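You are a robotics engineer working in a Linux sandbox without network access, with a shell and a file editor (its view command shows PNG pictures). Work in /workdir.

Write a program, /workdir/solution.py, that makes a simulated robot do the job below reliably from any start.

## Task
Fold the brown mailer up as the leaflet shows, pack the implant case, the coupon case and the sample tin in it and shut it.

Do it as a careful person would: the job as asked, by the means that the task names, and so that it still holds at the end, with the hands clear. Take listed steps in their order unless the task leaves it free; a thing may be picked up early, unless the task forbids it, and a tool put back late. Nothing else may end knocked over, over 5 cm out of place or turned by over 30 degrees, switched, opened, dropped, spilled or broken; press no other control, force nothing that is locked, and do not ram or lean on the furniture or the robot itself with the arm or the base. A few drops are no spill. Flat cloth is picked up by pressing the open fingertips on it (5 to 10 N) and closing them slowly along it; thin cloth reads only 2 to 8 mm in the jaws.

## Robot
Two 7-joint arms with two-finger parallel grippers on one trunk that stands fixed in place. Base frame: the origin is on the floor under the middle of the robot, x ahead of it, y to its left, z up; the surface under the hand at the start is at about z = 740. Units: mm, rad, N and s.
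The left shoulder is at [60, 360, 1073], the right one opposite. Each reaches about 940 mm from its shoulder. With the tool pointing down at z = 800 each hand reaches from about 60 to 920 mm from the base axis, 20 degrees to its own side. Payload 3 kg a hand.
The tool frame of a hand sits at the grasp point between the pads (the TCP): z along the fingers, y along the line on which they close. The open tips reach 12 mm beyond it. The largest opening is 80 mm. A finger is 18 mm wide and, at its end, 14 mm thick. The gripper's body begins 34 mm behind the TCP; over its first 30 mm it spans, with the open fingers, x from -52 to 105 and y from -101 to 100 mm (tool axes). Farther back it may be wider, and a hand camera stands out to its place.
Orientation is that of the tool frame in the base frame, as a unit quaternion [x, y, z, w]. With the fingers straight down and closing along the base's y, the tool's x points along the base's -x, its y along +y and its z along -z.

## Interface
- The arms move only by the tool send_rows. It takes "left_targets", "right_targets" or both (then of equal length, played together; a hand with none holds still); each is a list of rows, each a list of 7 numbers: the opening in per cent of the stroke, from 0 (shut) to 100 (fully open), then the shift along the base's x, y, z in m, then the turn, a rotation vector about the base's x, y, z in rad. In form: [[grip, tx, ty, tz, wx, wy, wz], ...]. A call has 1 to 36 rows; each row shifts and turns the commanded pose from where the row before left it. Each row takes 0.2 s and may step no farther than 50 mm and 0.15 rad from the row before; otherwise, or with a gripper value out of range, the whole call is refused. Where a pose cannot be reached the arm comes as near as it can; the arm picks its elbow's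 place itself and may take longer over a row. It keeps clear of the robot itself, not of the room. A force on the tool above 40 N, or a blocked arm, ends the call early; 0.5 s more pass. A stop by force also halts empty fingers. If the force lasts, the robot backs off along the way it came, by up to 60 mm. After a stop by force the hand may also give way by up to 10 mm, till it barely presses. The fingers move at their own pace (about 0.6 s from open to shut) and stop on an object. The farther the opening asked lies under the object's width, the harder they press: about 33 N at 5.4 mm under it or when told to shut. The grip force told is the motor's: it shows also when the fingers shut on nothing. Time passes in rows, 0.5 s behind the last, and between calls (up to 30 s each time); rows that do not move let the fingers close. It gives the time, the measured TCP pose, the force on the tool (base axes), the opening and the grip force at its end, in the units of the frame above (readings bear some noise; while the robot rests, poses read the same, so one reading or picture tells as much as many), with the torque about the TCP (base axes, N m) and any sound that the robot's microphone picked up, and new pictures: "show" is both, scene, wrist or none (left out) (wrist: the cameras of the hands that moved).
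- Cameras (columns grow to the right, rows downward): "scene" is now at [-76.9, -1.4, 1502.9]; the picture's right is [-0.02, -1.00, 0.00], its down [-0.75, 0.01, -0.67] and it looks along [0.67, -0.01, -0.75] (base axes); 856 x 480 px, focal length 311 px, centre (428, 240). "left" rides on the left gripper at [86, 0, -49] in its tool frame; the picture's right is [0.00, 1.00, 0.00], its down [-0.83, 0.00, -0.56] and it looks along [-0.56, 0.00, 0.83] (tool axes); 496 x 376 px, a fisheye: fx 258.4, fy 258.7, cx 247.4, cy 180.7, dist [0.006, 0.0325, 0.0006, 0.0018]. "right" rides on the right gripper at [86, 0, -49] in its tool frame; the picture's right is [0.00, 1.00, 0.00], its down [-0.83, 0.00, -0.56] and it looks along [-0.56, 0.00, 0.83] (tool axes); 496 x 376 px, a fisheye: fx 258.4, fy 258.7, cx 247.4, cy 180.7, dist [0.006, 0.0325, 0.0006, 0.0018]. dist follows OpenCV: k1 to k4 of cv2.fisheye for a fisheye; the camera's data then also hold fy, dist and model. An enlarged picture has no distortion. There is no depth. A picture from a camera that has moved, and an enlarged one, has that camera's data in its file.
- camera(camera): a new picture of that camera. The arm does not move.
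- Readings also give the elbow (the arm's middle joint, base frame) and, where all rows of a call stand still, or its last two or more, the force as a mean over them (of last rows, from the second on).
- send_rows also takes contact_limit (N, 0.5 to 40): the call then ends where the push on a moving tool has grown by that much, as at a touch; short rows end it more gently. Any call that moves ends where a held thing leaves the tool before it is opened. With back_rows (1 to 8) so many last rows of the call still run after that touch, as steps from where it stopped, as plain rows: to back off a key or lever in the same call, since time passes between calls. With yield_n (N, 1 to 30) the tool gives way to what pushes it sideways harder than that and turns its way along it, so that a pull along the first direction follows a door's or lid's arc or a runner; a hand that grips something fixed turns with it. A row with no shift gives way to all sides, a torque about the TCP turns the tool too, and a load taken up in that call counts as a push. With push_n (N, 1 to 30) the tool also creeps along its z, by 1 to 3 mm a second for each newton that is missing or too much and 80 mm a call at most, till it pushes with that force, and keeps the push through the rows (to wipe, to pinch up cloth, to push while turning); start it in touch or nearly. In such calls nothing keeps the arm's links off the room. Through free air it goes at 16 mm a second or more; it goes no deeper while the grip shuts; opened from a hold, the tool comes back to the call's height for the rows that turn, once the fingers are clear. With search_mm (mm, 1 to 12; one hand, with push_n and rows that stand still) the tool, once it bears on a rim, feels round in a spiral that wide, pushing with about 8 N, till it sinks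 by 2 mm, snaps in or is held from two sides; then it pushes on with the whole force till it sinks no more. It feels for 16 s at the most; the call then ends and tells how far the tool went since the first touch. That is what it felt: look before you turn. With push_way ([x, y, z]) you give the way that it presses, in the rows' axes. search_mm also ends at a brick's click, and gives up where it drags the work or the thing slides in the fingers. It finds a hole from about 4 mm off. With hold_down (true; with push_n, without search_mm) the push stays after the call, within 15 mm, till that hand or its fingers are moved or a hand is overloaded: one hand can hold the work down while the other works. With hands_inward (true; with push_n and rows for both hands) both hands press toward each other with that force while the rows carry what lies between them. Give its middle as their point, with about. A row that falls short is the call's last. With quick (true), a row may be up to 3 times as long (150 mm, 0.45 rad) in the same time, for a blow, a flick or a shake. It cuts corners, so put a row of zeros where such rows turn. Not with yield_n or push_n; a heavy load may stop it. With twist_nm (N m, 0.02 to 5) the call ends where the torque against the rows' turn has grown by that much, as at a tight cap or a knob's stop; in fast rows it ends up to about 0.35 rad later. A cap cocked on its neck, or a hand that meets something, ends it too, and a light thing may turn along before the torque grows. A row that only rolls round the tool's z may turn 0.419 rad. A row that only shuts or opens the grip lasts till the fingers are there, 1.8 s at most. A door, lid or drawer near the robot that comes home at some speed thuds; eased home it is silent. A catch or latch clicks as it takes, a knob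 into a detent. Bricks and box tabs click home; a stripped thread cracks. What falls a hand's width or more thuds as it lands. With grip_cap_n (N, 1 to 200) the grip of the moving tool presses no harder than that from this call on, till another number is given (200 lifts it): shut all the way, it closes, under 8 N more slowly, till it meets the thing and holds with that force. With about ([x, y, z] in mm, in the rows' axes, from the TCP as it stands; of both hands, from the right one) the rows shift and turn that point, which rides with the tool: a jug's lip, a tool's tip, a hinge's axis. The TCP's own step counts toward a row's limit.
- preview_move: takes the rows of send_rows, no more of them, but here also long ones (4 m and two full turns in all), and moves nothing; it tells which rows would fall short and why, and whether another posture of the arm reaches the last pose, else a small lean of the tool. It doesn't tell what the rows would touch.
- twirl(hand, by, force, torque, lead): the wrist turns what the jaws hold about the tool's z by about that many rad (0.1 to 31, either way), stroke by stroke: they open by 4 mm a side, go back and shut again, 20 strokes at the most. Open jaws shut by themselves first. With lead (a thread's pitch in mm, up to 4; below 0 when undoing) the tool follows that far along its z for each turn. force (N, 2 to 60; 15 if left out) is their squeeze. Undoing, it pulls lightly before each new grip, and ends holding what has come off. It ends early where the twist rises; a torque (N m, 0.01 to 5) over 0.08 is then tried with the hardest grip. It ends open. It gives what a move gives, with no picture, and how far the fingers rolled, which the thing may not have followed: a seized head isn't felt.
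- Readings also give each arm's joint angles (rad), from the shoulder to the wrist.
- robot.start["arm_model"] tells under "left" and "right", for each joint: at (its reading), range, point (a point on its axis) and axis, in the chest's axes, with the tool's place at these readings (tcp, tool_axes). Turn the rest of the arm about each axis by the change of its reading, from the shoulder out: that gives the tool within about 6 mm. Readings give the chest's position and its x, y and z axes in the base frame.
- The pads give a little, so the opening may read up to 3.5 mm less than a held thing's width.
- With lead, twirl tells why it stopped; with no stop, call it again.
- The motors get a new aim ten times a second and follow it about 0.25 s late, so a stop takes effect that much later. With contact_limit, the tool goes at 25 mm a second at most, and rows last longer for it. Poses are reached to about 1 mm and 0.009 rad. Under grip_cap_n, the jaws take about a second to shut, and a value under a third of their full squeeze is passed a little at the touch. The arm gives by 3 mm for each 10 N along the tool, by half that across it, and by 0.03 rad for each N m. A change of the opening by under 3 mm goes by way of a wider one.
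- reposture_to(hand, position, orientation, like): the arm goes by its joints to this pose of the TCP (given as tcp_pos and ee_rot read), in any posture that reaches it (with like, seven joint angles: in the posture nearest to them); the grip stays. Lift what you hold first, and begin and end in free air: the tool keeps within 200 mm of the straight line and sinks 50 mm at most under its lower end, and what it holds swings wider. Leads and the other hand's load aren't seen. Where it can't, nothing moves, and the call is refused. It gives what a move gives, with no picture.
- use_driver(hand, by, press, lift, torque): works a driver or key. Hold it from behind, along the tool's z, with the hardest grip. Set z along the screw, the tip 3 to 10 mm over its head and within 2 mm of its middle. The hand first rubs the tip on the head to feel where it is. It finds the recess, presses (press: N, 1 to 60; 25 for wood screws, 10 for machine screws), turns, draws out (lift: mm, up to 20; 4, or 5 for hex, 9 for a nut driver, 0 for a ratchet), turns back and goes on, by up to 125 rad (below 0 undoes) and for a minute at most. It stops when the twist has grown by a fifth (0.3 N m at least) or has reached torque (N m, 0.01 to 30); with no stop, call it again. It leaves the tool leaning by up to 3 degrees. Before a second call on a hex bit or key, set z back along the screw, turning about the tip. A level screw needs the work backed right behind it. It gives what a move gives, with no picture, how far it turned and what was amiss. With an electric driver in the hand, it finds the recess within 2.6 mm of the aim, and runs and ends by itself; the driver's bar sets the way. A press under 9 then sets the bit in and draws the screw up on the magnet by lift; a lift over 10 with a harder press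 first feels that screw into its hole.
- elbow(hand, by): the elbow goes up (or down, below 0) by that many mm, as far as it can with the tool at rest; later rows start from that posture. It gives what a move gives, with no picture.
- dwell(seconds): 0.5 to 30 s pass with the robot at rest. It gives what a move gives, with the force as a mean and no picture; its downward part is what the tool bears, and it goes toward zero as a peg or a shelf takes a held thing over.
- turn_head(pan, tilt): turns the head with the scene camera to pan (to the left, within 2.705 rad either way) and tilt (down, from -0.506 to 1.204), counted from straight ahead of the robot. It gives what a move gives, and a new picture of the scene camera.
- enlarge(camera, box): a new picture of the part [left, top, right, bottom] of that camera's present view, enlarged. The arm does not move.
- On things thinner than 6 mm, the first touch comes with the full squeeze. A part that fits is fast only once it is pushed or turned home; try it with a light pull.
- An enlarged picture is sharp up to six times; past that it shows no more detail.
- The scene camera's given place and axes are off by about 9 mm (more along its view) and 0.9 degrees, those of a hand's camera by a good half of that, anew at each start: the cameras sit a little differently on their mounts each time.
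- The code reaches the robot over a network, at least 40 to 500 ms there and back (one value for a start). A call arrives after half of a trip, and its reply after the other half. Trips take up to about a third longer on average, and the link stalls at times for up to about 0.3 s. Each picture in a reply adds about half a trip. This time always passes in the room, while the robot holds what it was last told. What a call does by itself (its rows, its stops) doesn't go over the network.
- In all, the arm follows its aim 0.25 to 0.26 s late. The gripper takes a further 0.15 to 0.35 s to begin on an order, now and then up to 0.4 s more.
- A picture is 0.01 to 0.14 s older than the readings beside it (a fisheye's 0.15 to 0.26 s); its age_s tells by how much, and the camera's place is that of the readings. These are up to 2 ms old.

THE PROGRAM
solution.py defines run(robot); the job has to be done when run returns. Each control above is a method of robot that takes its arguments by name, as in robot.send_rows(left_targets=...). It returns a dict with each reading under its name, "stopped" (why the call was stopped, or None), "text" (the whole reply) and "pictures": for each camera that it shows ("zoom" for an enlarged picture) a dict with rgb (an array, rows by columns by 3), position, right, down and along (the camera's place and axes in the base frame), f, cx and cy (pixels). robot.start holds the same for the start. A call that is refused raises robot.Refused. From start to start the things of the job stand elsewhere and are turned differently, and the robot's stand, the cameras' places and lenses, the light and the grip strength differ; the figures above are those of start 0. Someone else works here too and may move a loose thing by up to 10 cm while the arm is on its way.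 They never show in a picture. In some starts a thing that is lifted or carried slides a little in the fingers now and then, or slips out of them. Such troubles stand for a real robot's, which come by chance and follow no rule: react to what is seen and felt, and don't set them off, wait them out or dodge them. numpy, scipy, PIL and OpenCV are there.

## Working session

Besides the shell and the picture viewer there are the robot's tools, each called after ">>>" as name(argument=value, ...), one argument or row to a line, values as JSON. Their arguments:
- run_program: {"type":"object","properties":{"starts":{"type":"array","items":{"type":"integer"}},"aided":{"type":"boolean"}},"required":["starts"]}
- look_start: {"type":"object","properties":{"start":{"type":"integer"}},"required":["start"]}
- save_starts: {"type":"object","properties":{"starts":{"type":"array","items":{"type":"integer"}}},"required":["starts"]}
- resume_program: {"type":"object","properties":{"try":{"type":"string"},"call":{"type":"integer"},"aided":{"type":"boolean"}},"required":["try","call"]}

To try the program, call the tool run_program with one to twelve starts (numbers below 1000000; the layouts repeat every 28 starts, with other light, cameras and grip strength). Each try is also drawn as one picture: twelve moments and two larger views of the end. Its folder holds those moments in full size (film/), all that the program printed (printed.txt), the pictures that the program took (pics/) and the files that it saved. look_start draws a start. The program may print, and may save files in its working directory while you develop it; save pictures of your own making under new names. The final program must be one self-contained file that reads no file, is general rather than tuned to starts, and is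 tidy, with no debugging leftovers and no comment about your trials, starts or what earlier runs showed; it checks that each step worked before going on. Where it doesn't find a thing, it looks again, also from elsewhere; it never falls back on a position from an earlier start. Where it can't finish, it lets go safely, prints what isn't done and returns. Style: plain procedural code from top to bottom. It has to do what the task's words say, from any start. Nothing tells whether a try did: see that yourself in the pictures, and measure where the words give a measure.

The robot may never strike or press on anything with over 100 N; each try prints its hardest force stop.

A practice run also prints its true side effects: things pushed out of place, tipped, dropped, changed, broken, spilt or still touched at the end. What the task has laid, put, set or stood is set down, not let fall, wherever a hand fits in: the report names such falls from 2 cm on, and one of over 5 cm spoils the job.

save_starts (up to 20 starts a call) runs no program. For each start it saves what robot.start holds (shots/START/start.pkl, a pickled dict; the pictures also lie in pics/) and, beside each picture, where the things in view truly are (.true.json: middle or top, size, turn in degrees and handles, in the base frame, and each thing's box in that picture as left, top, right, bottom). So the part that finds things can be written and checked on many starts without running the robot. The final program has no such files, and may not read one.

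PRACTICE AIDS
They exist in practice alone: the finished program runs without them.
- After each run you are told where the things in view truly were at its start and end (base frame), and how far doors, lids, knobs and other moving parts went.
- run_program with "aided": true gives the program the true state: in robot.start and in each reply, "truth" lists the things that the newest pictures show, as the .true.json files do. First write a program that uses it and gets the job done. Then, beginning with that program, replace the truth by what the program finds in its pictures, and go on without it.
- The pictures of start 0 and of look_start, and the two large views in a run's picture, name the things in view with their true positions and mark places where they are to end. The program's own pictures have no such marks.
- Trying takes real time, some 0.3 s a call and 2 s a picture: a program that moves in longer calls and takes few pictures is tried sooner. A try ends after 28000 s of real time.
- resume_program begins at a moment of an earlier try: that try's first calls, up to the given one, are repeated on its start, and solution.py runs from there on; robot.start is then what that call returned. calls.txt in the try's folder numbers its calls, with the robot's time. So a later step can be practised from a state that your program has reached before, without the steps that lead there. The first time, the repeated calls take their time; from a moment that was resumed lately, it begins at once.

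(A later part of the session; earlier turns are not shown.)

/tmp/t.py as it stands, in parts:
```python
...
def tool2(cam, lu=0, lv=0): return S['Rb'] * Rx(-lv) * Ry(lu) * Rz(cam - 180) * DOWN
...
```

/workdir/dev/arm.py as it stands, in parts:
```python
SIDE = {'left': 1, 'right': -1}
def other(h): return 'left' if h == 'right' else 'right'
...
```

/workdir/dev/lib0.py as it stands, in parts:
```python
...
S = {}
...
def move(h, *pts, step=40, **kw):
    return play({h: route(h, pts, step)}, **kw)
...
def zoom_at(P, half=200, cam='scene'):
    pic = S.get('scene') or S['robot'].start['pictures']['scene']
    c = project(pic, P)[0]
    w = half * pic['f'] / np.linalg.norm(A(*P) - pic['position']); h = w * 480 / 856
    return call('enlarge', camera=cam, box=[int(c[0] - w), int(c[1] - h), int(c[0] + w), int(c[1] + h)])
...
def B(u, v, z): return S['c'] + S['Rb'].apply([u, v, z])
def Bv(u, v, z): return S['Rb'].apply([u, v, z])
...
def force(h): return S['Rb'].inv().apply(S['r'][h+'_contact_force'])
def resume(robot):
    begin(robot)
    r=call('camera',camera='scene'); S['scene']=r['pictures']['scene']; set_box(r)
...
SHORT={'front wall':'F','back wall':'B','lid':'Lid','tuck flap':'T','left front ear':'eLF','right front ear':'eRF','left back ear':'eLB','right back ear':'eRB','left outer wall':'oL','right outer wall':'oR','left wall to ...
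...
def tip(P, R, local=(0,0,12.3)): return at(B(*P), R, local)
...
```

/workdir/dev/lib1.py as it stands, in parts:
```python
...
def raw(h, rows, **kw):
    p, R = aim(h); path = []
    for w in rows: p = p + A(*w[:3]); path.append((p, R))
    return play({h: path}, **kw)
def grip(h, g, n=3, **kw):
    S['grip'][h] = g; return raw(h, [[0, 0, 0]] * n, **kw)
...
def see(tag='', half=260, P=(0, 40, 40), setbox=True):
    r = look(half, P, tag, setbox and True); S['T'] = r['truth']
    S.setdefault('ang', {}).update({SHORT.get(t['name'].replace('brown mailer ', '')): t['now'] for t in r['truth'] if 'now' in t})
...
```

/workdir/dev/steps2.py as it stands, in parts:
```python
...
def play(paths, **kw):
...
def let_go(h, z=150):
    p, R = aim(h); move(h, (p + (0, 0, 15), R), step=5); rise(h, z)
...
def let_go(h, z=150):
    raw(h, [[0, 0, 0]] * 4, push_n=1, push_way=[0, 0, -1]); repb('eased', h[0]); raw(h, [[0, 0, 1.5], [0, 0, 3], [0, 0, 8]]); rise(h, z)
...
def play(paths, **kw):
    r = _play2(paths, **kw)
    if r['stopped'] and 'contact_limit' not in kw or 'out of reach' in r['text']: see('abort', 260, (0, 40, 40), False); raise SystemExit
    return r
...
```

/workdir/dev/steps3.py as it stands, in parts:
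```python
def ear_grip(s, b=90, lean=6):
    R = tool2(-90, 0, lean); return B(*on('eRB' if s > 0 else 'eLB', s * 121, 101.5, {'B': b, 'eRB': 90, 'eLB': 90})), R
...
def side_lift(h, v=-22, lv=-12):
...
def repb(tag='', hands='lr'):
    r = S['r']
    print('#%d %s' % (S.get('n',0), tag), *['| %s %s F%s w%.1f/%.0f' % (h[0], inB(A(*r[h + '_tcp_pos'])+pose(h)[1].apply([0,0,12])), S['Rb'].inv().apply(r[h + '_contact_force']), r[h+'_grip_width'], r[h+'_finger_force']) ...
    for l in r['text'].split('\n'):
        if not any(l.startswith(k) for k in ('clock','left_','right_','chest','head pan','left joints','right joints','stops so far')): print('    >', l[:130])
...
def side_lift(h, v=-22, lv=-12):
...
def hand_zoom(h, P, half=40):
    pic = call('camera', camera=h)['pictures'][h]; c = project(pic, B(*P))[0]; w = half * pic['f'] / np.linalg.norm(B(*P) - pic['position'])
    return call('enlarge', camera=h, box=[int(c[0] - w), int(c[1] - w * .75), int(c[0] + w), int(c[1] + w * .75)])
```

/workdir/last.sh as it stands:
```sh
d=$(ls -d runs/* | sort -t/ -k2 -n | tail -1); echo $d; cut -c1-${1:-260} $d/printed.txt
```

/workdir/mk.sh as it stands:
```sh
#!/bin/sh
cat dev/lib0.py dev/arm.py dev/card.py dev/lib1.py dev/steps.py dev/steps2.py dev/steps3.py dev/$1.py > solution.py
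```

>>> resume_program(
  try="071_start13",
  call=269,
  aided=true,
)

```text
start 13: the program ran to its end; ended at 395 s after 17 calls; force stops 0; side effects: none; picture: runs/072_start13/film.png
truly, at the start (base frame, mm): brown mailer middle [507.0, 42.0, 741.0], turned -115.0 degrees; implant case middle [521.0, 401.0, 749.0], turned -108.0 degrees; brown mailer inside top [511.0, 40.0, 743.0], turned -115.0 degrees; coupon case middle [466.0, -266.0, 748.0], turned -75.0 degrees; sample tin middle [633.0, -331.0, 749.0], turned -96.0 degrees; brown mailer left wall top middle [577.0, 193.0, 741.0], turned to -0.0 degrees (shut 90.0, open 0.0); brown mailer left inner wall middle [592.0, 226.0, 741.0], turned to -0.0 degrees (shut 90.0, open 0.0); brown mailer left outer wall middle [561.0, 158.0, 741.0], turned to -0.0 degrees (shut 90.0, open 0.0); brown mailer left back ear middle [631.0, 109.0, 741.0], turned to 0.0 degrees (shut 90.0, open 0.0); brown mailer left front ear middle [478.0, 180.0, 741.0], turned to -0.0 degrees (shut 90.0, open 0.0); brown mailer left lid wing middle [706.0, 68.0, 741.0], turned to 0.0 degrees (shut 90.0, open 0.0); brown mailer right lid wing middle [616.0, -127.0, 741.0], turned to 0.0 degrees (shut 90.0, open 0.0); brown mailer back wall middle [585.0, 6.0, 741.0], turned to -0.0 degrees (shut 90.0, open 0.0); brown mailer front wall middle [429.0, 78.0, 741.0], turned to 0.0 degrees (shut 90.0, open 0.0); brown mailer lid middle [662.0, -30.0, 741.0], turned to -0.0 degrees (shut 90.0, open 0.0); brown mailer right back ear middle [536.0, -96.0, 741.0], turned to 0.0 degrees (shut 90.0, open 0.0)
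truly, at the end (base frame, mm): brown mailer middle [494.0, 5.0, 742.0], turned -93.0 degrees; implant case middle [521.0, 401.0, 749.0], turned -108.0 degrees; brown mailer inside top [498.0, 5.0, 743.0], turned -93.0 degrees; coupon case middle [468.0, -275.0, 748.0], turned -84.0 degrees; sample tin middle [633.0, -331.0, 749.0], turned -96.0 degrees; brown mailer left inner wall middle [499.0, 109.0, 812.0], turned to 64.4 degrees (shut 90.0, open 0.0); brown mailer left front ear middle [466.0, 100.0, 777.0], turned to 80.7 degrees (shut 90.0, open 0.0); brown mailer left wall top middle [501.0, 141.0, 798.0], turned to 47.1 degrees (shut 90.0, open 0.0); brown mailer left outer wall middle [500.0, 120.0, 768.0], turned to 50.7 degrees (shut 90.0, open 0.0); brown mailer left back ear middle [547.0, 100.0, 781.0], turned to 70.1 degrees (shut 90.0, open 0.0); brown mailer front wall middle [439.0, 7.0, 775.0], turned to 83.1 degrees (shut 90.0, open 0.0); brown mailer back wall middle [562.0, 2.0, 772.0], turned to 62.1 degrees (shut 90.0, open 0.0); brown mailer left lid wing middle [632.0, 106.0, 808.0], turned to -0.4 degrees (shut 90.0, open 0.0); brown mailer right front ear middle [457.0, -88.0, 777.0], turned to 77.4 degrees (shut 90.0, open 0.0); brown mailer lid middle [628.0, -2.0, 809.0], turned to -55.2 degrees (shut 90.0, open 0.0); brown mailer right inner wall middle [485.0, -198.0, 742.0], turned to 0.5 degrees (shut 90.0, open 0.0)
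truly, parts that move: brown mailer left wall top turns from 90 (shut) to 0 (open) degrees: -0 at the start, -0 to 70.1 on the way, 47.1 at the end; brown mailer left inner wall turns from 90 (shut) to 0 (open) degrees: -0 at the start, -0 to 109 on the way, 64.4 at the end; brown mailer left outer wall turns from 90 (shut) to 0 (open) degrees: -0 at the start, -0 to 90.4 on the way, 50.7 at the end; brown mailer left back ear turns from 90 (shut) to 0 (open) degrees: 0 at the start, 0 to 90 on the way, 70.1 at the end; brown mailer left front ear turns from 90 (shut) to 0 (open) degrees: -0 at the start, -0 to 90 on the way, 80.7 at the end; brown mailer left lid wing turns from 90 (shut) to 0 (open) degrees: 0 at the start, -0.4 to 0 on the way, -0.4 at the end; brown mailer right lid wing turns from 90 (shut) to 0 (open) degrees: 0 at the start, -1.1 to 0 on the way, -1.1 at the end; brown mailer back wall turns from 90 (shut) to 0 (open) degrees: -0 at the start, -0 to 89.6 on the way, 62.1 at the end
    let go #5 ang: iL=64 eLF=81 tL=47 oL=51 eLB=70 F=83 B=62 Lid=-55 eRF=77 eRB=72 box [-2.  -1.1  2. ] yaw -93 tilt 0
   refused left [-0.6, 0.8, 1.5, 2.0, -1.0, 1.6, -3.4]
```

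```bash
cd /workdir; cat > dev/e44.py <<'EOF'
def run(robot):
    resume(robot); S['grip']={'left':0,'right':0}
    hand_zoom('right', (-86, 0, 20), 60)
    R = tool2(-90, 0, -8); move('left', (tip((-260, -20, 130), R), R)); zoom_at(B(-86, 0, 30), 75)
    R = tool2(-40, -10, 0); move('left', (tip((-110, -5, 110), R), R, 100))
    hand_zoom('left', (-86, 0, 5), 30)
    hand_zoom('left', (-88, -45, 60), 30)
EOF
./mk.sh e44
```

```text
(no output)
```

>>> resume_program(
  try="071_start13",
  call=269,
  aided=true,
)

```text
start 13: the program crashed; ended at 367 s after 3 calls; force stops 0; side effects: lab box lid is still touched; lab box right dust is still touched; lab box right back ear is still touched; picture: runs/073_start13/film.png
truly, at the start (base frame, mm): brown mailer middle [507.0, 42.0, 741.0], turned -115.0 degrees; implant case middle [521.0, 401.0, 749.0], turned -108.0 degrees; brown mailer inside top [511.0, 40.0, 743.0], turned -115.0 degrees; coupon case middle [466.0, -266.0, 748.0], turned -75.0 degrees; sample tin middle [633.0, -331.0, 749.0], turned -96.0 degrees; brown mailer left wall top middle [577.0, 193.0, 741.0], turned to -0.0 degrees (shut 90.0, open 0.0); brown mailer left inner wall middle [592.0, 226.0, 741.0], turned to -0.0 degrees (shut 90.0, open 0.0); brown mailer left outer wall middle [561.0, 158.0, 741.0], turned to -0.0 degrees (shut 90.0, open 0.0); brown mailer left back ear middle [631.0, 109.0, 741.0], turned to 0.0 degrees (shut 90.0, open 0.0); brown mailer left front ear middle [478.0, 180.0, 741.0], turned to -0.0 degrees (shut 90.0, open 0.0); brown mailer left lid wing middle [706.0, 68.0, 741.0], turned to 0.0 degrees (shut 90.0, open 0.0); brown mailer right lid wing middle [616.0, -127.0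, 741.0], turned to 0.0 degrees (shut 90.0, open 0.0); brown mailer back wall middle [585.0, 6.0, 741.0], turned to -0.0 degrees (shut 90.0, open 0.0); brown mailer front wall middle [429.0, 78.0, 741.0], turned to 0.0 degrees (shut 90.0, open 0.0); brown mailer lid middle [662.0, -30.0, 741.0], turned to -0.0 degrees (shut 90.0, open 0.0); brown mailer right back ear middle [536.0, -96.0, 741.0], turned to 0.0 degrees (shut 90.0, open 0.0)
truly, at the end (base frame, mm): brown mailer middle [495.0, 3.0, 741.0], turned -92.0 degrees; implant case middle [521.0, 401.0, 749.0], turned -108.0 degrees; brown mailer inside top [499.0, 3.0, 743.0], turned -92.0 degrees; coupon case middle [468.0, -275.0, 748.0], turned -84.0 degrees; sample tin middle [633.0, -331.0, 749.0], turned -96.0 degrees; brown mailer right back ear middle [520.0, -88.0, 775.0], turned to 87.9 degrees (shut 90.0, open 0.0); brown mailer left wall top middle [498.0, 93.0, 812.0], turned to 69.6 degrees (shut 90.0, open 0.0); brown mailer right front ear middle [458.0, -90.0, 777.0], turned to 77.4 degrees (shut 90.0, open 0.0); brown mailer left inner wall middle [498.0, 89.0, 779.0], turned to 108.4 degrees (shut 90.0, open 0.0); brown mailer left front ear middle [466.0, 95.0, 777.0], turned to 89.5 degrees (shut 90.0, open 0.0); brown mailer left outer wall middle [498.0, 97.0, 776.0], turned to 89.8 degrees (shut 90.0, open 0.0); brown mailer right outer wall middle [490.0, -125.0, 742.0], turned to 0.6 degrees (shut 90.0, open 0.0); brown mailer left back ear middle [527.0, 92.0, 775.0], turned to 89.5 degrees (shut 90.0, open 0.0); brown mailer right lid wing middle [584.0, -107.0, 838.0], turned to -1.1 degrees (shut 90.0, open 0.0); brown mailer right wall top middle [489.0, -162.0, 742.0],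 turned to -0.5 degrees (shut 90.0, open 0.0); brown mailer back wall middle [547.0, 1.0, 776.0], turned to 89.6 degrees (shut 90.0, open 0.0)
truly, parts that move: brown mailer left wall top turns from 90 (shut) to 0 (open) degrees: -0 at the start, -0 to 69.6 on the way, 69.6 at the end; brown mailer left inner wall turns from 90 (shut) to 0 (open) degrees: -0 at the start, -0 to 108.4 on the way, 108.4 at the end; brown mailer left outer wall turns from 90 (shut) to 0 (open) degrees: -0 at the start, -0 to 89.8 on the way, 89.8 at the end; brown mailer left back ear turns from 90 (shut) to 0 (open) degrees: 0 at the start, 0 to 89.5 on the way, 89.5 at the end; brown mailer left front ear turns from 90 (shut) to 0 (open) degrees: -0 at the start, -0 to 89.5 on the way, 89.5 at the end; brown mailer left lid wing turns from 90 (shut) to 0 (open) degrees: 0 at the start, 0 to 0 on the way, 0 at the end; brown mailer right lid wing turns from 90 (shut) to 0 (open) degrees: 0 at the start, -1.1 to 0 on the way, -1.1 at the end; brown mailer back wall turns from 90 (shut) to 0 (open) degrees: -0 at the start, -0 to 89.6 on the way, 89.6 at the end
Traceback (most recent call last):
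  File "solution.py", line 755, in run
    hand_zoom('right', (-86, 0, 20), 60)
    ~~~~~~~~~^^^^^^^^^^^^^^^^^^^^^^^^^^^
  File "solution.py", line 752, in hand_zoom
    return call('enlarge', camera=h, box=[int(c[0] - w), int(c[1] - w * .75), int(c[0] + w), int(c[1] + w * .75)])
  File "solution.py", line 13, in call
    r = getattr(S['robot'], name)(**kw)
Refused: 598 is not a number from 0 to 496
```

```bash
cd /workdir; ls runs/073_start13/pics/*.png; python3 mont.py 073 2 0.8 'pics/*zoom.png'
```

```text
runs/073_start13/pics/319_zoom.png
runs/073_start13/pics/320_scene.png
runs/073_start13/pics/321_right.png
(1368, 384) 1
```

View /workdir/pics/m.png

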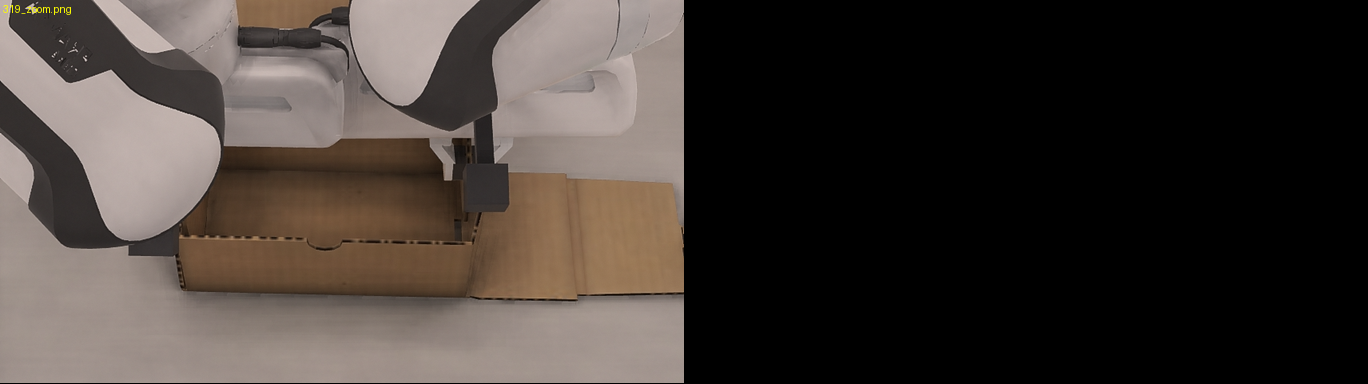

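```bash
cd /workdir; sed -i "/hand_zoom('right'/d" dev/e44.py; ./mk.sh e44
```

```text
(no output)
```

>>> resume_program(
  try="071_start13",
  call=269,
  aided=true,
)

```text
start 13: the program ran to its end; ended at 372 s after 8 calls; force stops 0; side effects: lab box lid is still touched; lab box right dust is still touched; lab box right back ear is still touched; picture: runs/074_start13/film.png
truly, at the start (base frame, mm): brown mailer middle [507.0, 42.0, 741.0], turned -115.0 degrees; implant case middle [521.0, 401.0, 749.0], turned -108.0 degrees; brown mailer inside top [511.0, 40.0, 743.0], turned -115.0 degrees; coupon case middle [466.0, -266.0, 748.0], turned -75.0 degrees; sample tin middle [633.0, -331.0, 749.0], turned -96.0 degrees; brown mailer left wall top middle [577.0, 193.0, 741.0], turned to -0.0 degrees (shut 90.0, open 0.0); brown mailer left inner wall middle [592.0, 226.0, 741.0], turned to -0.0 degrees (shut 90.0, open 0.0); brown mailer left outer wall middle [561.0, 158.0, 741.0], turned to -0.0 degrees (shut 90.0, open 0.0); brown mailer left back ear middle [631.0, 109.0, 741.0], turned to 0.0 degrees (shut 90.0, open 0.0); brown mailer left front ear middle [478.0, 180.0, 741.0], turned to -0.0 degrees (shut 90.0, open 0.0); brown mailer left lid wing middle [706.0, 68.0, 741.0], turned to 0.0 degrees (shut 90.0, open 0.0); brown mailer right lid wing middle [616.0, -127.0, 741.0], turned to 0.0 degrees (shut 90.0, open 0.0); brown mailer back wall middle [585.0, 6.0, 741.0], turned to -0.0 degrees (shut 90.0, open 0.0); brown mailer front wall middle [429.0, 78.0, 741.0], turned to 0.0 degrees (shut 90.0, open 0.0); brown mailer lid middle [662.0, -30.0, 741.0], turned to -0.0 degrees (shut 90.0, open 0.0);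 brown mailer right back ear middle [536.0, -96.0, 741.0], turned to 0.0 degrees (shut 90.0, open 0.0)
truly, at the end (base frame, mm): brown mailer middle [495.0, 3.0, 741.0], turned -92.0 degrees; implant case middle [521.0, 401.0, 749.0], turned -108.0 degrees; brown mailer inside top [499.0, 3.0, 743.0], turned -92.0 degrees; coupon case middle [468.0, -275.0, 748.0], turned -84.0 degrees; sample tin middle [633.0, -331.0, 749.0], turned -96.0 degrees; brown mailer right back ear middle [520.0, -88.0, 775.0], turned to 87.8 degrees (shut 90.0, open 0.0); brown mailer left wall top middle [499.0, 93.0, 812.0], turned to 69.6 degrees (shut 90.0, open 0.0); brown mailer right front ear middle [458.0, -90.0, 777.0], turned to 77.4 degrees (shut 90.0, open 0.0); brown mailer right outer wall middle [490.0, -125.0, 742.0], turned to 0.6 degrees (shut 90.0, open 0.0); brown mailer right lid wing middle [584.0, -108.0, 838.0], turned to -1.1 degrees (shut 90.0, open 0.0); brown mailer left inner wall middle [498.0, 89.0, 779.0], turned to 108.1 degrees (shut 90.0, open 0.0); brown mailer left outer wall middle [499.0, 97.0, 776.0], turned to 89.8 degrees (shut 90.0, open 0.0); brown mailer left front ear middle [466.0, 95.0, 777.0], turned to 89.5 degrees (shut 90.0, open 0.0); brown mailer right wall top middle [488.0, -162.0, 742.0], turned to -0.5 degrees (shut 90.0, open 0.0); brown mailer left back ear middle [528.0, 92.0, 775.0], turned to 89.5 degrees (shut 90.0, open 0.0); brown mailer back wall middle [547.0, 1.0, 776.0], turned to 89.6 degrees (shut 90.0, open 0.0)
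truly, parts that move: brown mailer left wall top turns from 90 (shut) to 0 (open) degrees: -0 at the start, -0 to 69.6 on the way, 69.6 at the end; brown mailer left inner wall turns from 90 (shut) to 0 (open) degrees: -0 at the start, -0 to 108.4 on the way, 108.1 at the end; brown mailer left outer wall turns from 90 (shut) to 0 (open) degrees: -0 at the start, -0 to 89.8 on the way, 89.8 at the end; brown mailer left back ear turns from 90 (shut) to 0 (open) degrees: 0 at the start, 0 to 89.5 on the way, 89.5 at the end; brown mailer left front ear turns from 90 (shut) to 0 (open) degrees: -0 at the start, -0 to 89.5 on the way, 89.5 at the end; brown mailer left lid wing turns from 90 (shut) to 0 (open) degrees: 0 at the start, 0 to 0 on the way, 0 at the end; brown mailer right lid wing turns from 90 (shut) to 0 (open) degrees: 0 at the start, -1.1 to 0 on the way, -1.1 at the end; brown mailer back wall turns from 90 (shut) to 0 (open) degrees: -0 at the start, -0 to 89.6 on the way, 89.6 at the end
```

```bash
cd /workdir; ls runs/074_start13/pics/*.png; python3 mont.py 074 2 0.8 321-330
```

```text
runs/074_start13/pics/319_zoom.png
runs/074_start13/pics/320_scene.png
runs/074_start13/pics/322_zoom.png
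runs/074_start13/pics/324_left.png
runs/074_start13/pics/325_zoom.png
runs/074_start13/pics/326_left.png
runs/074_start13/pics/327_zoom.png
(1368, 1188) 5
```

View /workdir/pics/m.png

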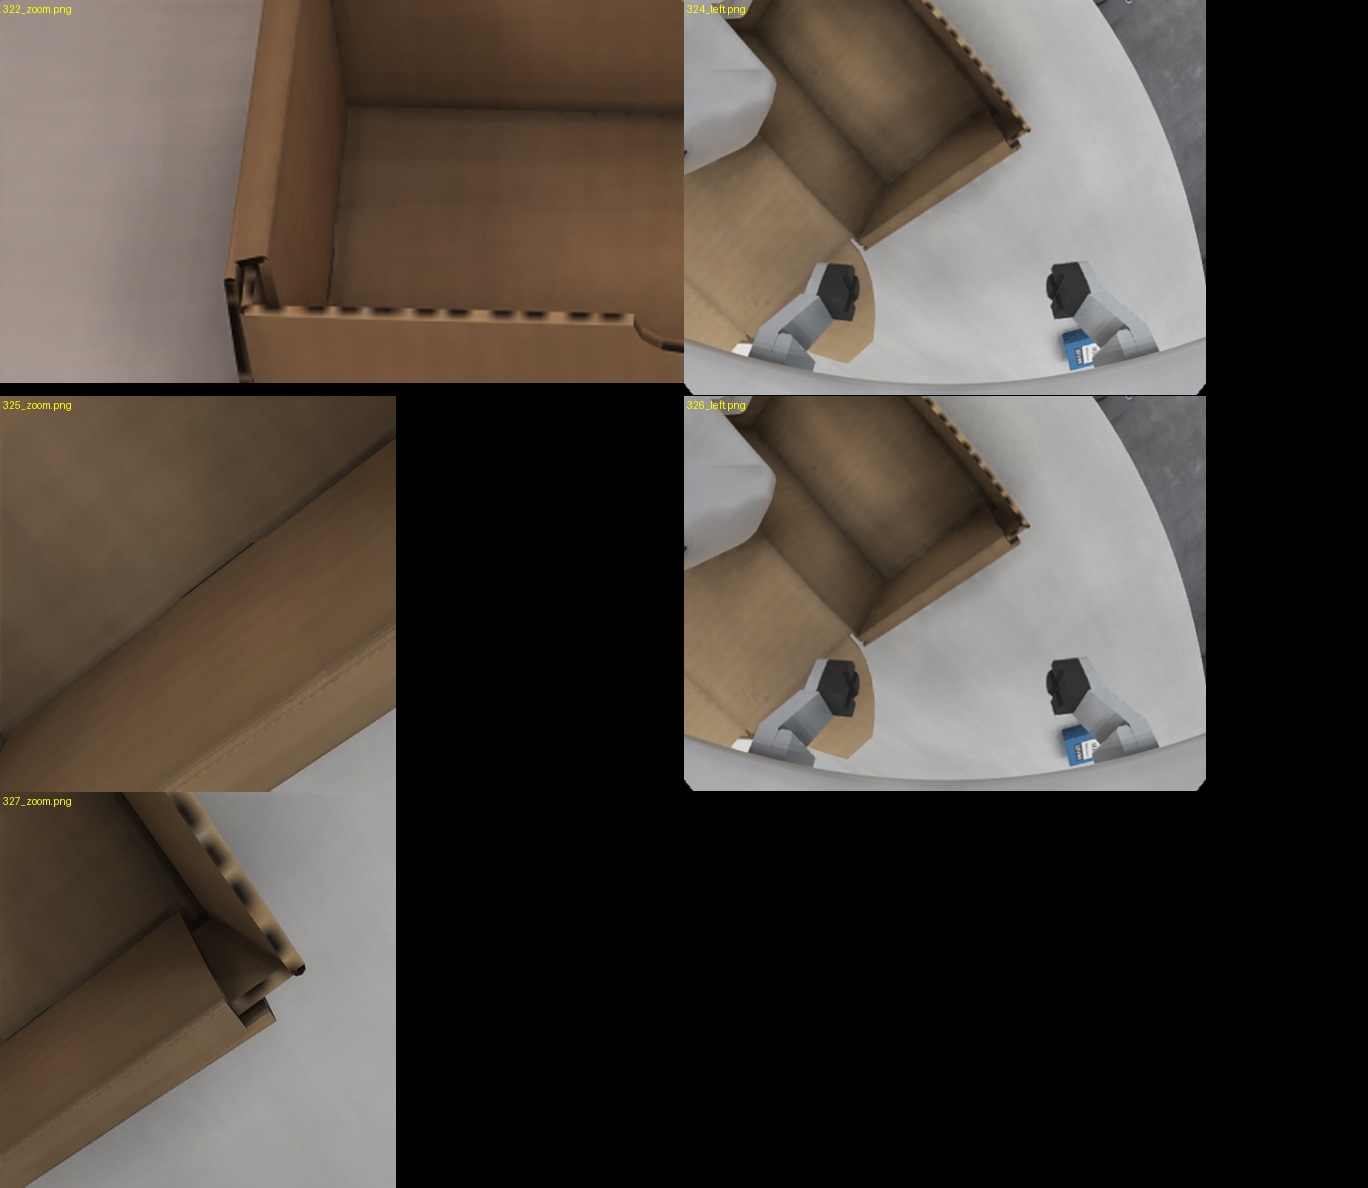

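```bash
cd /workdir; cat >> dev/steps3.py <<'EOF'
def fine(tag, s=-1):
    r = zoom_at(B(s * 60, 0, 40), 220); a = {SHORT.get(t['name'].replace('brown mailer ', '')): t['now'] for t in r['truth'] if 'now' in t}; n = 'L' if s < 0 else 'R'
    print('    ', tag, {k: a.get(k) for k in ('o' + n, 't' + n, 'i' + n, 'F', 'B')})
def latch(h, v=-33, lv=-4):
    s = -SIDE[h]; R = tool2(-90, 0, lv)
    def K(z, w, ask=None): return tip((s * (95.2 - w / 2), v, z), R), R, (ask or w) / 0.8
    play({h: [K(36, w) for w in (22, 22, 22, 19, 16, 13, 11)] + [K(36, 9, 7)] * 4}); repb('squeezed'); fine('', s)
    for z in (31, 28, 26, 24, 22, 20, 18):
        play({h: [K(z, 9, 7)] * 2}); repb('z%d' % z); fine('', s)
        if force(h)[2] > 28: break
    play({h: [K(30, 9, 7)] * 2})
    grip(h, 30, 4); fine('open', s); raw(h, [[0,0,20]]*3); see('free', 220, (0, 0, 40), False)
EOF
./mk.sh e42
```

```text
(no output)
```

>>> resume_program(
  try="069_start13",
  call=231,
  aided=true,
)

```text
start 13: the program ran to its end; ended at 357 s after 23 calls; force stops 0; side effects: lab box right back ear is still touched; picture: runs/075_start13/film.png
truly, at the start (base frame, mm): brown mailer middle [507.0, 42.0, 741.0], turned -115.0 degrees; implant case middle [521.0, 401.0, 749.0], turned -108.0 degrees; brown mailer inside top [511.0, 40.0, 743.0], turned -115.0 degrees; coupon case middle [466.0, -266.0, 748.0], turned -75.0 degrees; sample tin middle [633.0, -331.0, 749.0], turned -96.0 degrees; brown mailer left wall top middle [577.0, 193.0, 741.0], turned to -0.0 degrees (shut 90.0, open 0.0); brown mailer left inner wall middle [592.0, 226.0, 741.0], turned to -0.0 degrees (shut 90.0, open 0.0); brown mailer left outer wall middle [561.0, 158.0, 741.0], turned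 to -0.0 degrees (shut 90.0, open 0.0); brown mailer left back ear middle [631.0, 109.0, 741.0], turned to 0.0 degrees (shut 90.0, open 0.0); brown mailer left front ear middle [478.0, 180.0, 741.0], turned to -0.0 degrees (shut 90.0, open 0.0); brown mailer left lid wing middle [706.0, 68.0, 741.0], turned to 0.0 degrees (shut 90.0, open 0.0); brown mailer right lid wing middle [616.0, -127.0, 741.0], turned to 0.0 degrees (shut 90.0, open 0.0); brown mailer back wall middle [585.0, 6.0, 741.0], turned to -0.0 degrees (shut 90.0, open 0.0); brown mailer front wall middle [429.0, 78.0, 741.0], turned to 0.0 degrees (shut 90.0, open 0.0); brown mailer lid middle [662.0, -30.0, 741.0], turned to -0.0 degrees (shut 90.0, open 0.0); brown mailer right back ear middle [536.0, -96.0, 741.0], turned to 0.0 degrees (shut 90.0, open 0.0)
truly, at the end (base frame, mm): brown mailer middle [496.0, 5.0, 742.0], turned -94.0 degrees; implant case middle [521.0, 401.0, 749.0], turned -108.0 degrees; brown mailer inside top [500.0, 5.0, 743.0], turned -94.0 degrees; coupon case middle [468.0, -275.0, 748.0], turned -84.0 degrees; sample tin middle [633.0, -331.0, 749.0], turned -96.0 degrees; brown mailer right back ear middle [520.0, -88.0, 775.0], turned to 86.2 degrees (shut 90.0, open 0.0); brown mailer left wall top middle [502.0, 95.0, 811.0], turned to 82.4 degrees (shut 90.0, open 0.0); brown mailer right front ear middle [457.0, -87.0, 777.0], turned to 77.3 degrees (shut 90.0, open 0.0); brown mailer right outer wall middle [488.0, -123.0, 742.0], turned to 0.7 degrees (shut 90.0, open 0.0); brown mailer left front ear middle [469.0, 97.0, 777.0], turned to 89.4 degrees (shut 90.0, open 0.0); brown mailer left inner wall middle [502.0, 91.0, 778.0], turned to 97.0 degrees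 (shut 90.0, open 0.0); brown mailer left outer wall middle [502.0, 98.0, 776.0], turned to 89.6 degrees (shut 90.0, open 0.0); brown mailer right lid wing middle [585.0, -108.0, 837.0], turned to -1.1 degrees (shut 90.0, open 0.0); brown mailer right wall top middle [485.0, -160.0, 742.0], turned to -0.5 degrees (shut 90.0, open 0.0); brown mailer left back ear middle [532.0, 93.0, 775.0], turned to 89.4 degrees (shut 90.0, open 0.0); brown mailer back wall middle [549.0, 2.0, 776.0], turned to 87.8 degrees (shut 90.0, open 0.0)
truly, parts that move: brown mailer left wall top turns from 90 (shut) to 0 (open) degrees: -0 at the start, -0 to 88.5 on the way, 82.4 at the end; brown mailer left inner wall turns from 90 (shut) to 0 (open) degrees: -0 at the start, -0 to 114 on the way, 97 at the end; brown mailer left outer wall turns from 90 (shut) to 0 (open) degrees: -0 at the start, -0 to 90.1 on the way, 89.6 at the end; brown mailer left back ear turns from 90 (shut) to 0 (open) degrees: 0 at the start, 0 to 89.4 on the way, 89.4 at the end; brown mailer left front ear turns from 90 (shut) to 0 (open) degrees: -0 at the start, -0 to 89.7 on the way, 89.4 at the end; brown mailer left lid wing turns from 90 (shut) to 0 (open) degrees: 0 at the start, 0 to 0 on the way, 0 at the end; brown mailer right lid wing turns from 90 (shut) to 0 (open) degrees: 0 at the start, -1.1 to 0 on the way, -1.1 at the end; brown mailer back wall turns from 90 (shut) to 0 (open) degrees: -0 at the start, -0 to 90.1 on the way, 87.8 at the end
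#2 eased | l [-83.6 -24.5  34.4] F[-0.2 -0.2  0.3] w23.7/2 | r [91.2 19.2 39.3] F[-0.7  0.9  2.2] w2.5/42
#3 squeezed | l [-89.  -32.2  38.6] F[-0.8  0.2  4.8] w8.9/12 | r [91.5 19.1 39.4] F[-0.8 -0.5  3.8] w2.5/42
      {'oL': 90.1, 'tL': 65.9, 'iL': 114.0, 'F': 83.4, 'B': 87.8}
#5 z31 | l [-88.9 -31.9  36.7] F[ 0.4 -3.2 12.7] w9.6/14 | r [91.5 19.1 39.3] F[-0.   0.6  3.3] w2.5/42
      {'oL': 89.8, 'tL': 76.9, 'iL': 103.4, 'F': 83.4, 'B': 87.8}
#7 z28 | l [-89.1 -31.8  35.6] F[-0.3 -2.1 17.5] w9.7/14 | r [91.5 19.1 39.3] F[-0.8  0.7  3.1] w2.5/42
    > heard: click
      {'oL': 89.9, 'tL': 80.6, 'iL': 99.7, 'F': 83.4, 'B': 87.8}
#9 z26 | l [-89.  -31.5  33.1] F[-0.5 -1.6 16.1] w9.6/14 | r [91.6 19.1 39.3] F[-1.2 -0.   3.4] w2.5/42
      {'oL': 89.9, 'tL': 81.2, 'iL': 99.2, 'F': 83.4, 'B': 87.8}
#11 z24 | l [-88.8 -31.6  31.4] F[-1.4 -0.6 15.5] w9.6/14 | r [91.6 19.1 39.3] F[-0.2  0.8  3.2] w2.5/42
      {'oL': 90.0, 'tL': 81.8, 'iL': 98.6, 'F': 83.4, 'B': 87.8}
#13 z22 | l [-88.7 -31.6  30. ] F[-0.1 -0.8 17.5] w9.7/14 | r [91.7 19.1 39.3] F[-1.3  0.7  2.2] w2.5/42
      {'oL': 90.0, 'tL': 81.8, 'iL': 98.5, 'F': 83.4, 'B': 87.8}
#15 z20 | l [-88.7 -31.5  28.1] F[ 0.1 -1.9 16.2] w9.6/14 | r [91.7 19.1 39.3] F[-0.   0.3  3.2] w2.5/42
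      {'oL': 89.7, 'tL': 82.3, 'iL': 98.1, 'F': 83.4, 'B': 87.8}
#17 z18 | l [-89.  -31.3  27.4] F[-1.5 -2.4 20.4] w9.6/13 | r [91.7 19.1 39.3] F[0.2 0.3 3.3] w2.5/42
      {'oL': 90.0, 'tL': 82.9, 'iL': 97.4, 'F': 83.4, 'B': 87.8}
     open {'oL': 89.6, 'tL': 82.4, 'iL': 97.0, 'F': 83.4, 'B': 87.8}
    free #23 ang: eRB=86 tL=82 eRF=77 oR=1 eLF=89 iL=97 oL=90 wR=-1 B=88 F=83 box [-1.  1.  2.] yaw -94 tilt 0
```

```bash
cd /workdir
cat >> dev/steps3.py <<'EOF'
def ear_flat(h, u=62):
    s = -SIDE[h]; R = tool2(0 if s > 0 else 180)
    def W(u, v0, v1, z=38, ask=None): return tip((s * u, (v0 + v1) / 2, z), R), R, (v1 - v0 if ask is None else ask) / 0.8
    move(h, W(122, -82, -28, 130), step=25); move(h, W(122, -82, -28), step=20); move(h, W(u, -82, -28), step=6); repb('swept', h[0]); see('', 200, (0, 0, 40), False)
    play({h: [W(u, -53 - k * 29, -48 + k * 20) for k in (0.8, 0.6, 0.4, 0.2, 0.1)] + [W(u, -53, -50, ask=0)] * 4}); repb('flat', h[0]); see('', 200, (0, 0, 40), False)
    play({h: [W(u, -53.5, v) for v in (-46, -46, -40, -32, -24, -16, -8, 0, 8, 8)]}); see('opened', 200, (0, 0, 40), False)
    move(h, W(u, -62, 8), W(u, -62, 8, 130), step=20); see('free', 200, (0, 0, 40), False)
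def pinch_ear(h, b0, b1=76):
    s = -SIDE[h]; L = lambda b: 6 + 90 - b; p, R = ear_grip(s, b0, L(b0)); back = R.apply([0, 0, -1]); o = Bv(s * 6, 0, 0)
    move(h, (p + o + (0, 0, 75), R, 60), step=25); move(h, (p + o, R), step=15); move(h, (p, R, 20), step=3); grip(h, 0, 4); repb('ear pinched'); see('', 220, (0, 0, 40), False)
    play({h: [ear_grip(s, b, L(b)) for b in np.linspace(b0, b1, 8)]}); repb('76'); see('', 220, (0, 0, 40), False)
def side_roll(h, o0, v=-28, lv=-10):
    s = -SIDE[h]; R = tool2(-90, 0, lv); g = other(h)
    def K(u, z, w): return tip((s * (u + w / 2), v, z), R), R, w / 0.8
    def E(o, d=18): t = np.radians(o); return K(93.5 + 145 * np.cos(t) + 16, 1.5 + 145 * np.sin(t) - d, 46)
    def F(phi, r): t = np.radians(phi); return K(90 - r * np.sin(t) + 5 * np.cos(t) + 14, 70 + r * np.cos(t) + 4 * np.sin(t), 46)
    def G(psi, r): t = np.radians(psi); u = 86.7 - r * np.cos(t) - 1.5 * np.sin(t); return K(u, 70.5 - r * np.sin(t) + 1.5 * np.cos(t), 95.5 - u)
    p = E(o0 - 12)[0]; move(h, (p + (0, 0, 75), R, 57), (p, R), step=20)
    play({h: [E(o) for o in np.arange(o0 - 8, 91, 4)] + [F(a, 55) for a in range(5, 46, 7)] + [F(a, 52) for a in range(50, 91, 8)]}); repb('90'); fine('', s)
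    play({h: [G(a, 36) for a in range(0, 41, 8)] + [G(a, 40) for a in range(46, 71, 6)]}); repb('70'); fine('', s)
    raw(g, [[0, 0, 0]] * 4, push_n=2, push_way=[0, 0, -1])
def latch(h, v=-31, lv=-6):
    s = -SIDE[h]; R = tool2(-90, 0, lv)
    def K(z, w, ask=None): return tip((s * (95.2 - w / 2), v, z), R), R, (ask or w) / 0.8
    play({h: [K(36, w) for w in (22, 22, 19, 16, 13, 11)] + [K(36, 9, 7)] * 4}); repb('squeezed'); fine('', s)
    for z in (30, 26, 22, 19):
        play({h: [K(z, 9, 7)] * 3}); repb('z%d' % z); fine('', s)
        if force(h)[2] > 22: break
    play({h: [K(30, 9, 7)] * 2})
    grip(h, 30, 4); raw(h, [[0,0,20]]*3); see('free', 220, (0, 0, 40), False)
EOF
cat > dev/e45.py <<'EOF'
def run(robot):
    resume(robot); S['grip']={'left':75,'right':100}
    ear_flat('right'); R = tool2(-90); move('right', (tip((100, 30, 140), R), R))
    pinch_ear('right', 56); raw('right', [[0,0,-1]]*3); repb('pressed'); see('', 220, (0, 0, 40), True)
    let_go('left', 130); ear_flat('left')
    move('left', (tip((-240, -22, 130), R), R, 100)); see('', 220, (0, 0, 40), True)
    side_lift('left'); side_roll('left', 44); latch('left')
EOF
./mk.sh e45
```

```text
(no output)
```

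>>> resume_program(
  try="062_start13",
  call=175,
  aided=true,
)

```text
start 13: the program ran to its end; ended at 362 s after 72 calls; force stops 0; side effects: lab box right dust is still touched; lab box right back ear is still touched; picture: runs/076_start13/film.png
truly, at the start (base frame, mm): brown mailer middle [507.0, 42.0, 741.0], turned -115.0 degrees; implant case middle [521.0, 401.0, 749.0], turned -108.0 degrees; brown mailer inside top [511.0, 40.0, 743.0], turned -115.0 degrees; coupon case middle [466.0, -266.0, 748.0], turned -75.0 degrees; sample tin middle [633.0, -331.0, 749.0], turned -96.0 degrees; brown mailer left wall top middle [577.0, 193.0, 741.0], turned to -0.0 degrees (shut 90.0, open 0.0); brown mailer left inner wall middle [592.0, 226.0, 741.0], turned to -0.0 degrees (shut 90.0, open 0.0); brown mailer left outer wall middle [561.0, 158.0, 741.0], turned to -0.0 degrees (shut 90.0, open 0.0); brown mailer left back ear middle [631.0, 109.0, 741.0], turned to 0.0 degrees (shut 90.0, open 0.0); brown mailer left front ear middle [478.0, 180.0, 741.0], turned to -0.0 degrees (shut 90.0, open 0.0); brown mailer left lid wing middle [706.0, 68.0, 741.0], turned to 0.0 degrees (shut 90.0, open 0.0); brown mailer right lid wing middle [616.0, -127.0, 741.0], turned to 0.0 degrees (shut 90.0, open 0.0); brown mailer back wall middle [585.0, 6.0, 741.0], turned to -0.0 degrees (shut 90.0, open 0.0); brown mailer front wall middle [429.0, 78.0, 741.0], turned to 0.0 degrees (shut 90.0, open 0.0); brown mailer lid middle [662.0, -30.0, 741.0], turned to -0.0 degrees (shut 90.0, open 0.0); brown mailer right back ear middle [536.0, -96.0, 741.0], turned to 0.0 degrees (shut 90.0, open 0.0)
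truly, at the end (base frame, mm): brown mailer middle [515.0, 9.0, 742.0], turned -101.0 degrees; implant case middle [521.0, 401.0, 749.0], turned -108.0 degrees; brown mailer inside top [519.0, 8.0, 743.0], turned -101.0 degrees; coupon case middle [468.0, -275.0, 748.0], turned -84.0 degrees; sample tin middle [633.0, -331.0, 749.0], turned -96.0 degrees; brown mailer right back ear middle [526.0, -89.0, 775.0], turned to 78.8 degrees (shut 90.0, open 0.0); brown mailer right front ear middle [466.0, -71.0, 776.0], turned to 95.4 degrees (shut 90.0, open 0.0); brown mailer right outer wall middle [489.0, -116.0, 742.0], turned to 0.4 degrees (shut 90.0, open 0.0); brown mailer left front ear middle [501.0, 103.0, 776.0], turned to 90.6 degrees (shut 90.0, open 0.0); brown mailer right lid wing middle [585.0, -114.0, 839.0], turned to -0.6 degrees (shut 90.0, open 0.0); brown mailer right wall top middle [482.0, -153.0, 742.0], turned to -0.5 degrees (shut 90.0, open 0.0); brown mailer left back ear middle [564.0, 99.0, 775.0], turned to 69.9 degrees (shut 90.0, open 0.0); brown mailer back wall middle [566.0, -1.0, 776.0], turned to 88.4 degrees (shut 90.0, open 0.0); brown mailer front wall middle [461.0, 20.0, 776.0], turned to 84.7 degrees (shut 90.0, open 0.0); brown mailer left outer wall middle [540.0, 135.0, 742.0], turned to 0.1 degrees (shut 90.0, open 0.0); brown mailer right inner wall middle [475.0, -190.0, 742.0], turned to 0.5 degrees (shut 90.0, open 0.0)
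truly, parts that move: brown mailer left wall top turns from 90 (shut) to 0 (open) degrees: -0 at the start, -0.7 to -0 on the way, -0.3 at the end; brown mailer left inner wall turns from 90 (shut) to 0 (open) degrees: -0 at the start, -0 to 0.8 on the way, 0.3 at the end; brown mailer left outer wall turns from 90 (shut) to 0 (open) degrees: -0 at the start, -0.1 to 0.3 on the way, 0.1 at the end; brown mailer left back ear turns from 90 (shut) to 0 (open) degrees: 0 at the start, 0 to 70.1 on the way, 69.9 at the end; brown mailer left front ear turns from 90 (shut) to 0 (open) degrees: -0 at the start, -0 to 172 on the way, 90.6 at the end; brown mailer left lid wing turns from 90 (shut) to 0 (open) degrees: 0 at the start, -0.5 to 0 on the way, -0.5 at the end; brown mailer right lid wing turns from 90 (shut) to 0 (open) degrees: 0 at the start, -0.6 to 0 on the way, -0.6 at the end; brown mailer back wall turns from 90 (shut) to 0 (open) degrees: -0 at the start, -0 to 89 on the way, 88.4 at the end
eRF=95 B=74 Lid=-51 F=86 box [-1.  1.  2.] yaw -89 tilt 0
#38 rolled | l [-206.   -22.4  147.1] F[-0.5 -0.2 -0.2] w80.0/0 | r [97.6 30.1 46.9] F[0.1 0.5 7.3] w2.7/42
     #39 ang: eRB=85 eRF=95 oR=8 B=74 Lid=-51 F=86 box [-2.8  9.1 15. ] yaw -94 tilt 8
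#41 ramp | l [-186.2  -22.    40.9] F[-0.3 -0.1  0. ] w80.0/0 | r [98.  29.4 46.7] F[-0.4  0.5  5.8] w2.7/42
#42 40 | l [-157.5  -20.9   83.7] F[-0.  -0.2 -0.2] w80.0/0 | r [89.4 29.6 46.9] F[ 0.9 -0.2  6.6] w2.7/42
     #43 ang: eRB=81 eRF=95 eLF=94 B=74 eLB=70 box [-9.7 18.2  1. ] yaw -99 tilt 0
#44 85 | l [-87.9 -17.4 124. ] F[ 1.1 -0.1 -1. ] w29.8/0 | r [89.3 29.6 46.9] F[0.2 0.7 7.3] w2.7/42
     #45 ang: eRB=81 eRF=95 B=74 eLF=94 F=86 Lid=-51 eLB=70 box [-9.7 18.2  1. ] yaw -99 tilt 0
#46 B up | l [-88.1 -17.6 123.9] F[-0.3 -0.1 -0.4] w29.8/0 | r [88.  20.4 39.9] F[-0.8 -1.1  9.6] w2.6/42
     #47 ang: eRB=80 eRF=95 B=88 eLF=94 F=86 Lid=-51 eLB=70 box [-9.7 18.2  2. ] yaw -99 tilt 0
#48 held | l [-88.1 -17.7 123.9] F[-0.7  0.1  1.3] w29.8/0 | r [88.2 20.4 39.9] F[-2.9 -0.2 10.1] w2.6/42
     #49 ang: eRB=80 eRF=95 B=89 eLF=94 F=86 Lid=-51 eLB=70 box [-9.7 19.2  2. ] yaw -100 tilt 0
    free #52 ang: eRB=80 eRF=95 B=89 F=86 Lid=-51 box [0. 0. 2.] yaw -100 tilt 0
#54 90 | l [-72.3 -27.7  74.2] F[-0.2 -0.5 -0.2] w46.0/0 | r [95.7 19.9 39.7] F[-0.7 -2.  12.8] w2.6/42
      {'oL': 0.0, 'tL': None, 'iL': None, 'F': 86.0, 'B': 88.9}
#56 70 | l [-81.  -27.3  34.4] F[-0.1 -0.3  0.6] w24.4/0 | r [95.8 20.  39.6] F[-0.6 -1.  11.7] w2.6/42
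      {'oL': 0.0, 'tL': -0.3, 'iL': None, 'F': 86.0, 'B': 89.0}
#59 squeezed | l [-88.9 -30.3  36.6] F[ 0.7 -0.1 -0.4] w6.1/0 | r [98.3 19.1 40.2] F[-0.4 -0.7  3.5] w2.6/42
      {'oL': 0.0, 'tL': -0.3, 'iL': None, 'F': 86.0, 'B': 88.4}
#61 z30 | l [-89.5 -29.4  30.6] F[ 0.  -0.1 -0.1] w6.1/0 | r [98.3 19.1 40.2] F[-0.5  0.3  3.2] w2.6/42
      {'oL': 0.0, 'tL': -0.3, 'iL': None, 'F': 86.0, 'B': 88.4}
#63 z26 | l [-89.3 -30.2  26.8] F[ 0.5  0.1 -0.3] w6.1/0 | r [98.4 19.1 40.2] F[0.6 0.3 4.1] w2.6/42
      {'oL': 0.0, 'tL': -0.3, 'iL': None, 'F': 86.0, 'B': 88.4}
#65 z22 | l [-89.2 -29.9  23.6] F[-0.4 -0.2  4.5] w6.1/0 | r [98.4 19.1 40.2] F[-0.2 -0.7  3.5] w2.6/42
      {'oL': 0.1, 'tL': -0.3, 'iL': None, 'F': 84.7, 'B': 88.4}
#67 z19 | l [-89.1 -29.3  23.6] F[-0.3 -0.2  9. ] w6.1/0 | r [98.4 19.1 40.2] F[0.3 1.3 3.7] w2.6/42
      {'oL': 0.1, 'tL': -0.3, 'iL': None, 'F': 85.3, 'B': 88.4}
    free #72 ang: eRB=79 eRF=95 eLF=91 eLB=70 B=88 F=85 box [1.6 2.3 1. ] yaw -101 tilt 0
```

```bash
cd /workdir; ./last.sh 150 | sed -n 2,24p; python3 mont.py 076 3 0.5 'pics/24[0-9]_zoom.png' 'pics/25[0-5]_zoom.png'
```

```text
#4 swept | r [ 61.5 -53.2  38.7] F[ 0.2 -0.5 -0.2] w53.5/0
     #5 ang: eRF=132 tL=-1 iL=1 F=72 eLF=77 eLB=70 eRB=71 B=56 box [0. 0. 2.] yaw -90 tilt 0
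#6 flat | r [ 60.9 -48.7  38.1] F[-0.8  0.4 -0.3] w7.7/40
     #7 ang: eRF=172 iL=1 F=90 eLF=77 eLB=70 eRB=71 B=56 box [0. 0. 2.] yaw -90 tilt 0
    opened #9 ang: tL=-1 iL=1 eRF=96 F=89 eRB=71 eLF=77 eLB=70 B=56 box [0. 2. 2.] yaw -89 tilt 0
    free #11 ang: tL=-1 iL=1 eLF=77 eLB=70 eRF=96 F=86 eRB=71 B=56 box [0. 2. 2.] yaw -89 tilt 0
#16 ear pinched | l [-178.7    0.5    3.5] F[-2.1 -2.4 19.3] w60.3/0 | r [89.1 49.2 52. ] F[ 2.6  0.5 -1. ] w2.2/42
     #17 ang: eRB=91 tL=-1 iL=1 eRF=96 eLF=77 B=54 eLB=70 box [0. 2. 2.] yaw -89 tilt 0
#18 76 | l [-178.7    0.6    3.5] F[-2.4 -1.4 20.1] w60.3/1 | r [89.4 32.6 48. ] F[2.2 0.5 0.5] w2.2/42
     #19 ang: eRB=91 tL=-1 iL=1 eRF=96 eLF=77 eLB=70 B=74 box [0. 2. 2.] yaw -90 tilt 0
#20 pressed | l [-178.7    0.6    3.6] F[-1.2 -1.7 19.6] w60.3/1 | r [89.6 32.6 47.4] F[ 4.2 -3.   9.5] w2.2/42
     #21 ang: eRB=91 tL=-1 iL=1 eRF=96 eLF=77 eLB=70 B=74 box [0. 2. 1.] yaw -89 tilt 0
#22 eased | l [-179.     0.3    3.9] F[0.8 0.1 2.5] w59.7/0
#27 swept | l [-59.3 -56.1  39.1] F[ 0.2 -0.1  0.4] w53.9/0
     #28 ang: eLF=136 eRB=93 F=81 eRF=96 B=74 eLB=70 box [ 1.9 -3.   2. ] yaw -86 tilt 0
#29 flat | l [-61.1 -51.3  38.7] F[-2.2  2.1 -0.4] w7.5/37
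     #30 ang: eLF=172 eRB=92 F=90 eRF=95 B=74 eLB=70 box [ 1. -1.  2.] yaw -88 tilt 0
    opened #32 ang: eRB=91 eLF=94 eRF=95 F=87 eLB=70 B=74 box [-1.  1.  2.] yaw -89 tilt 0
    free #34 ang: eRB=91 eRF=95 B=74 eLF=94 Lid=-51 F=86 eLB=70 box [-1.  1.  2.] yaw -89 tilt 0
     #36 ang: eRB=91 eRF=95 B=74 Lid=-51 F=86 box [-1.  1.  2.] yaw -89 tilt 0
#38 rolled | l [-206.   -22.4  147.1] F[-0.5 -0.2 -0.2] w80.0/0 | r [97.6 30.1 46.9] F[0.1 0.5 7.3] w2.7/42
     #39 ang: eRB=85 eRF=95 oR=8 B=74 Lid=-51 F=86 box [-2.8  9.1 15. ] yaw -94 tilt 8
#41 ramp | l [-186.2  -22.    40.9] F[-0.3 -0.1  0. ] w80.0/0 | r [98.  29.4 46.7] F[-0.4  0.5  5.8] w2.7/42Traceback (most recent call last):
  File "/workdir/mont.py", line 10, in <module>
    lo,hi=map(int,a.split('-')); fs+=[f for f in sorted(glob.glob(run+'/pics/*.png'),key=lambda f:int(f.split('/')[-1].split('_')[0])) if lo<=int(f.split('/')[-1].split('_')[0])<=hi]
    ^^^^^
ValueError: invalid literal for int() with base 10: 'pics/24[0'
```

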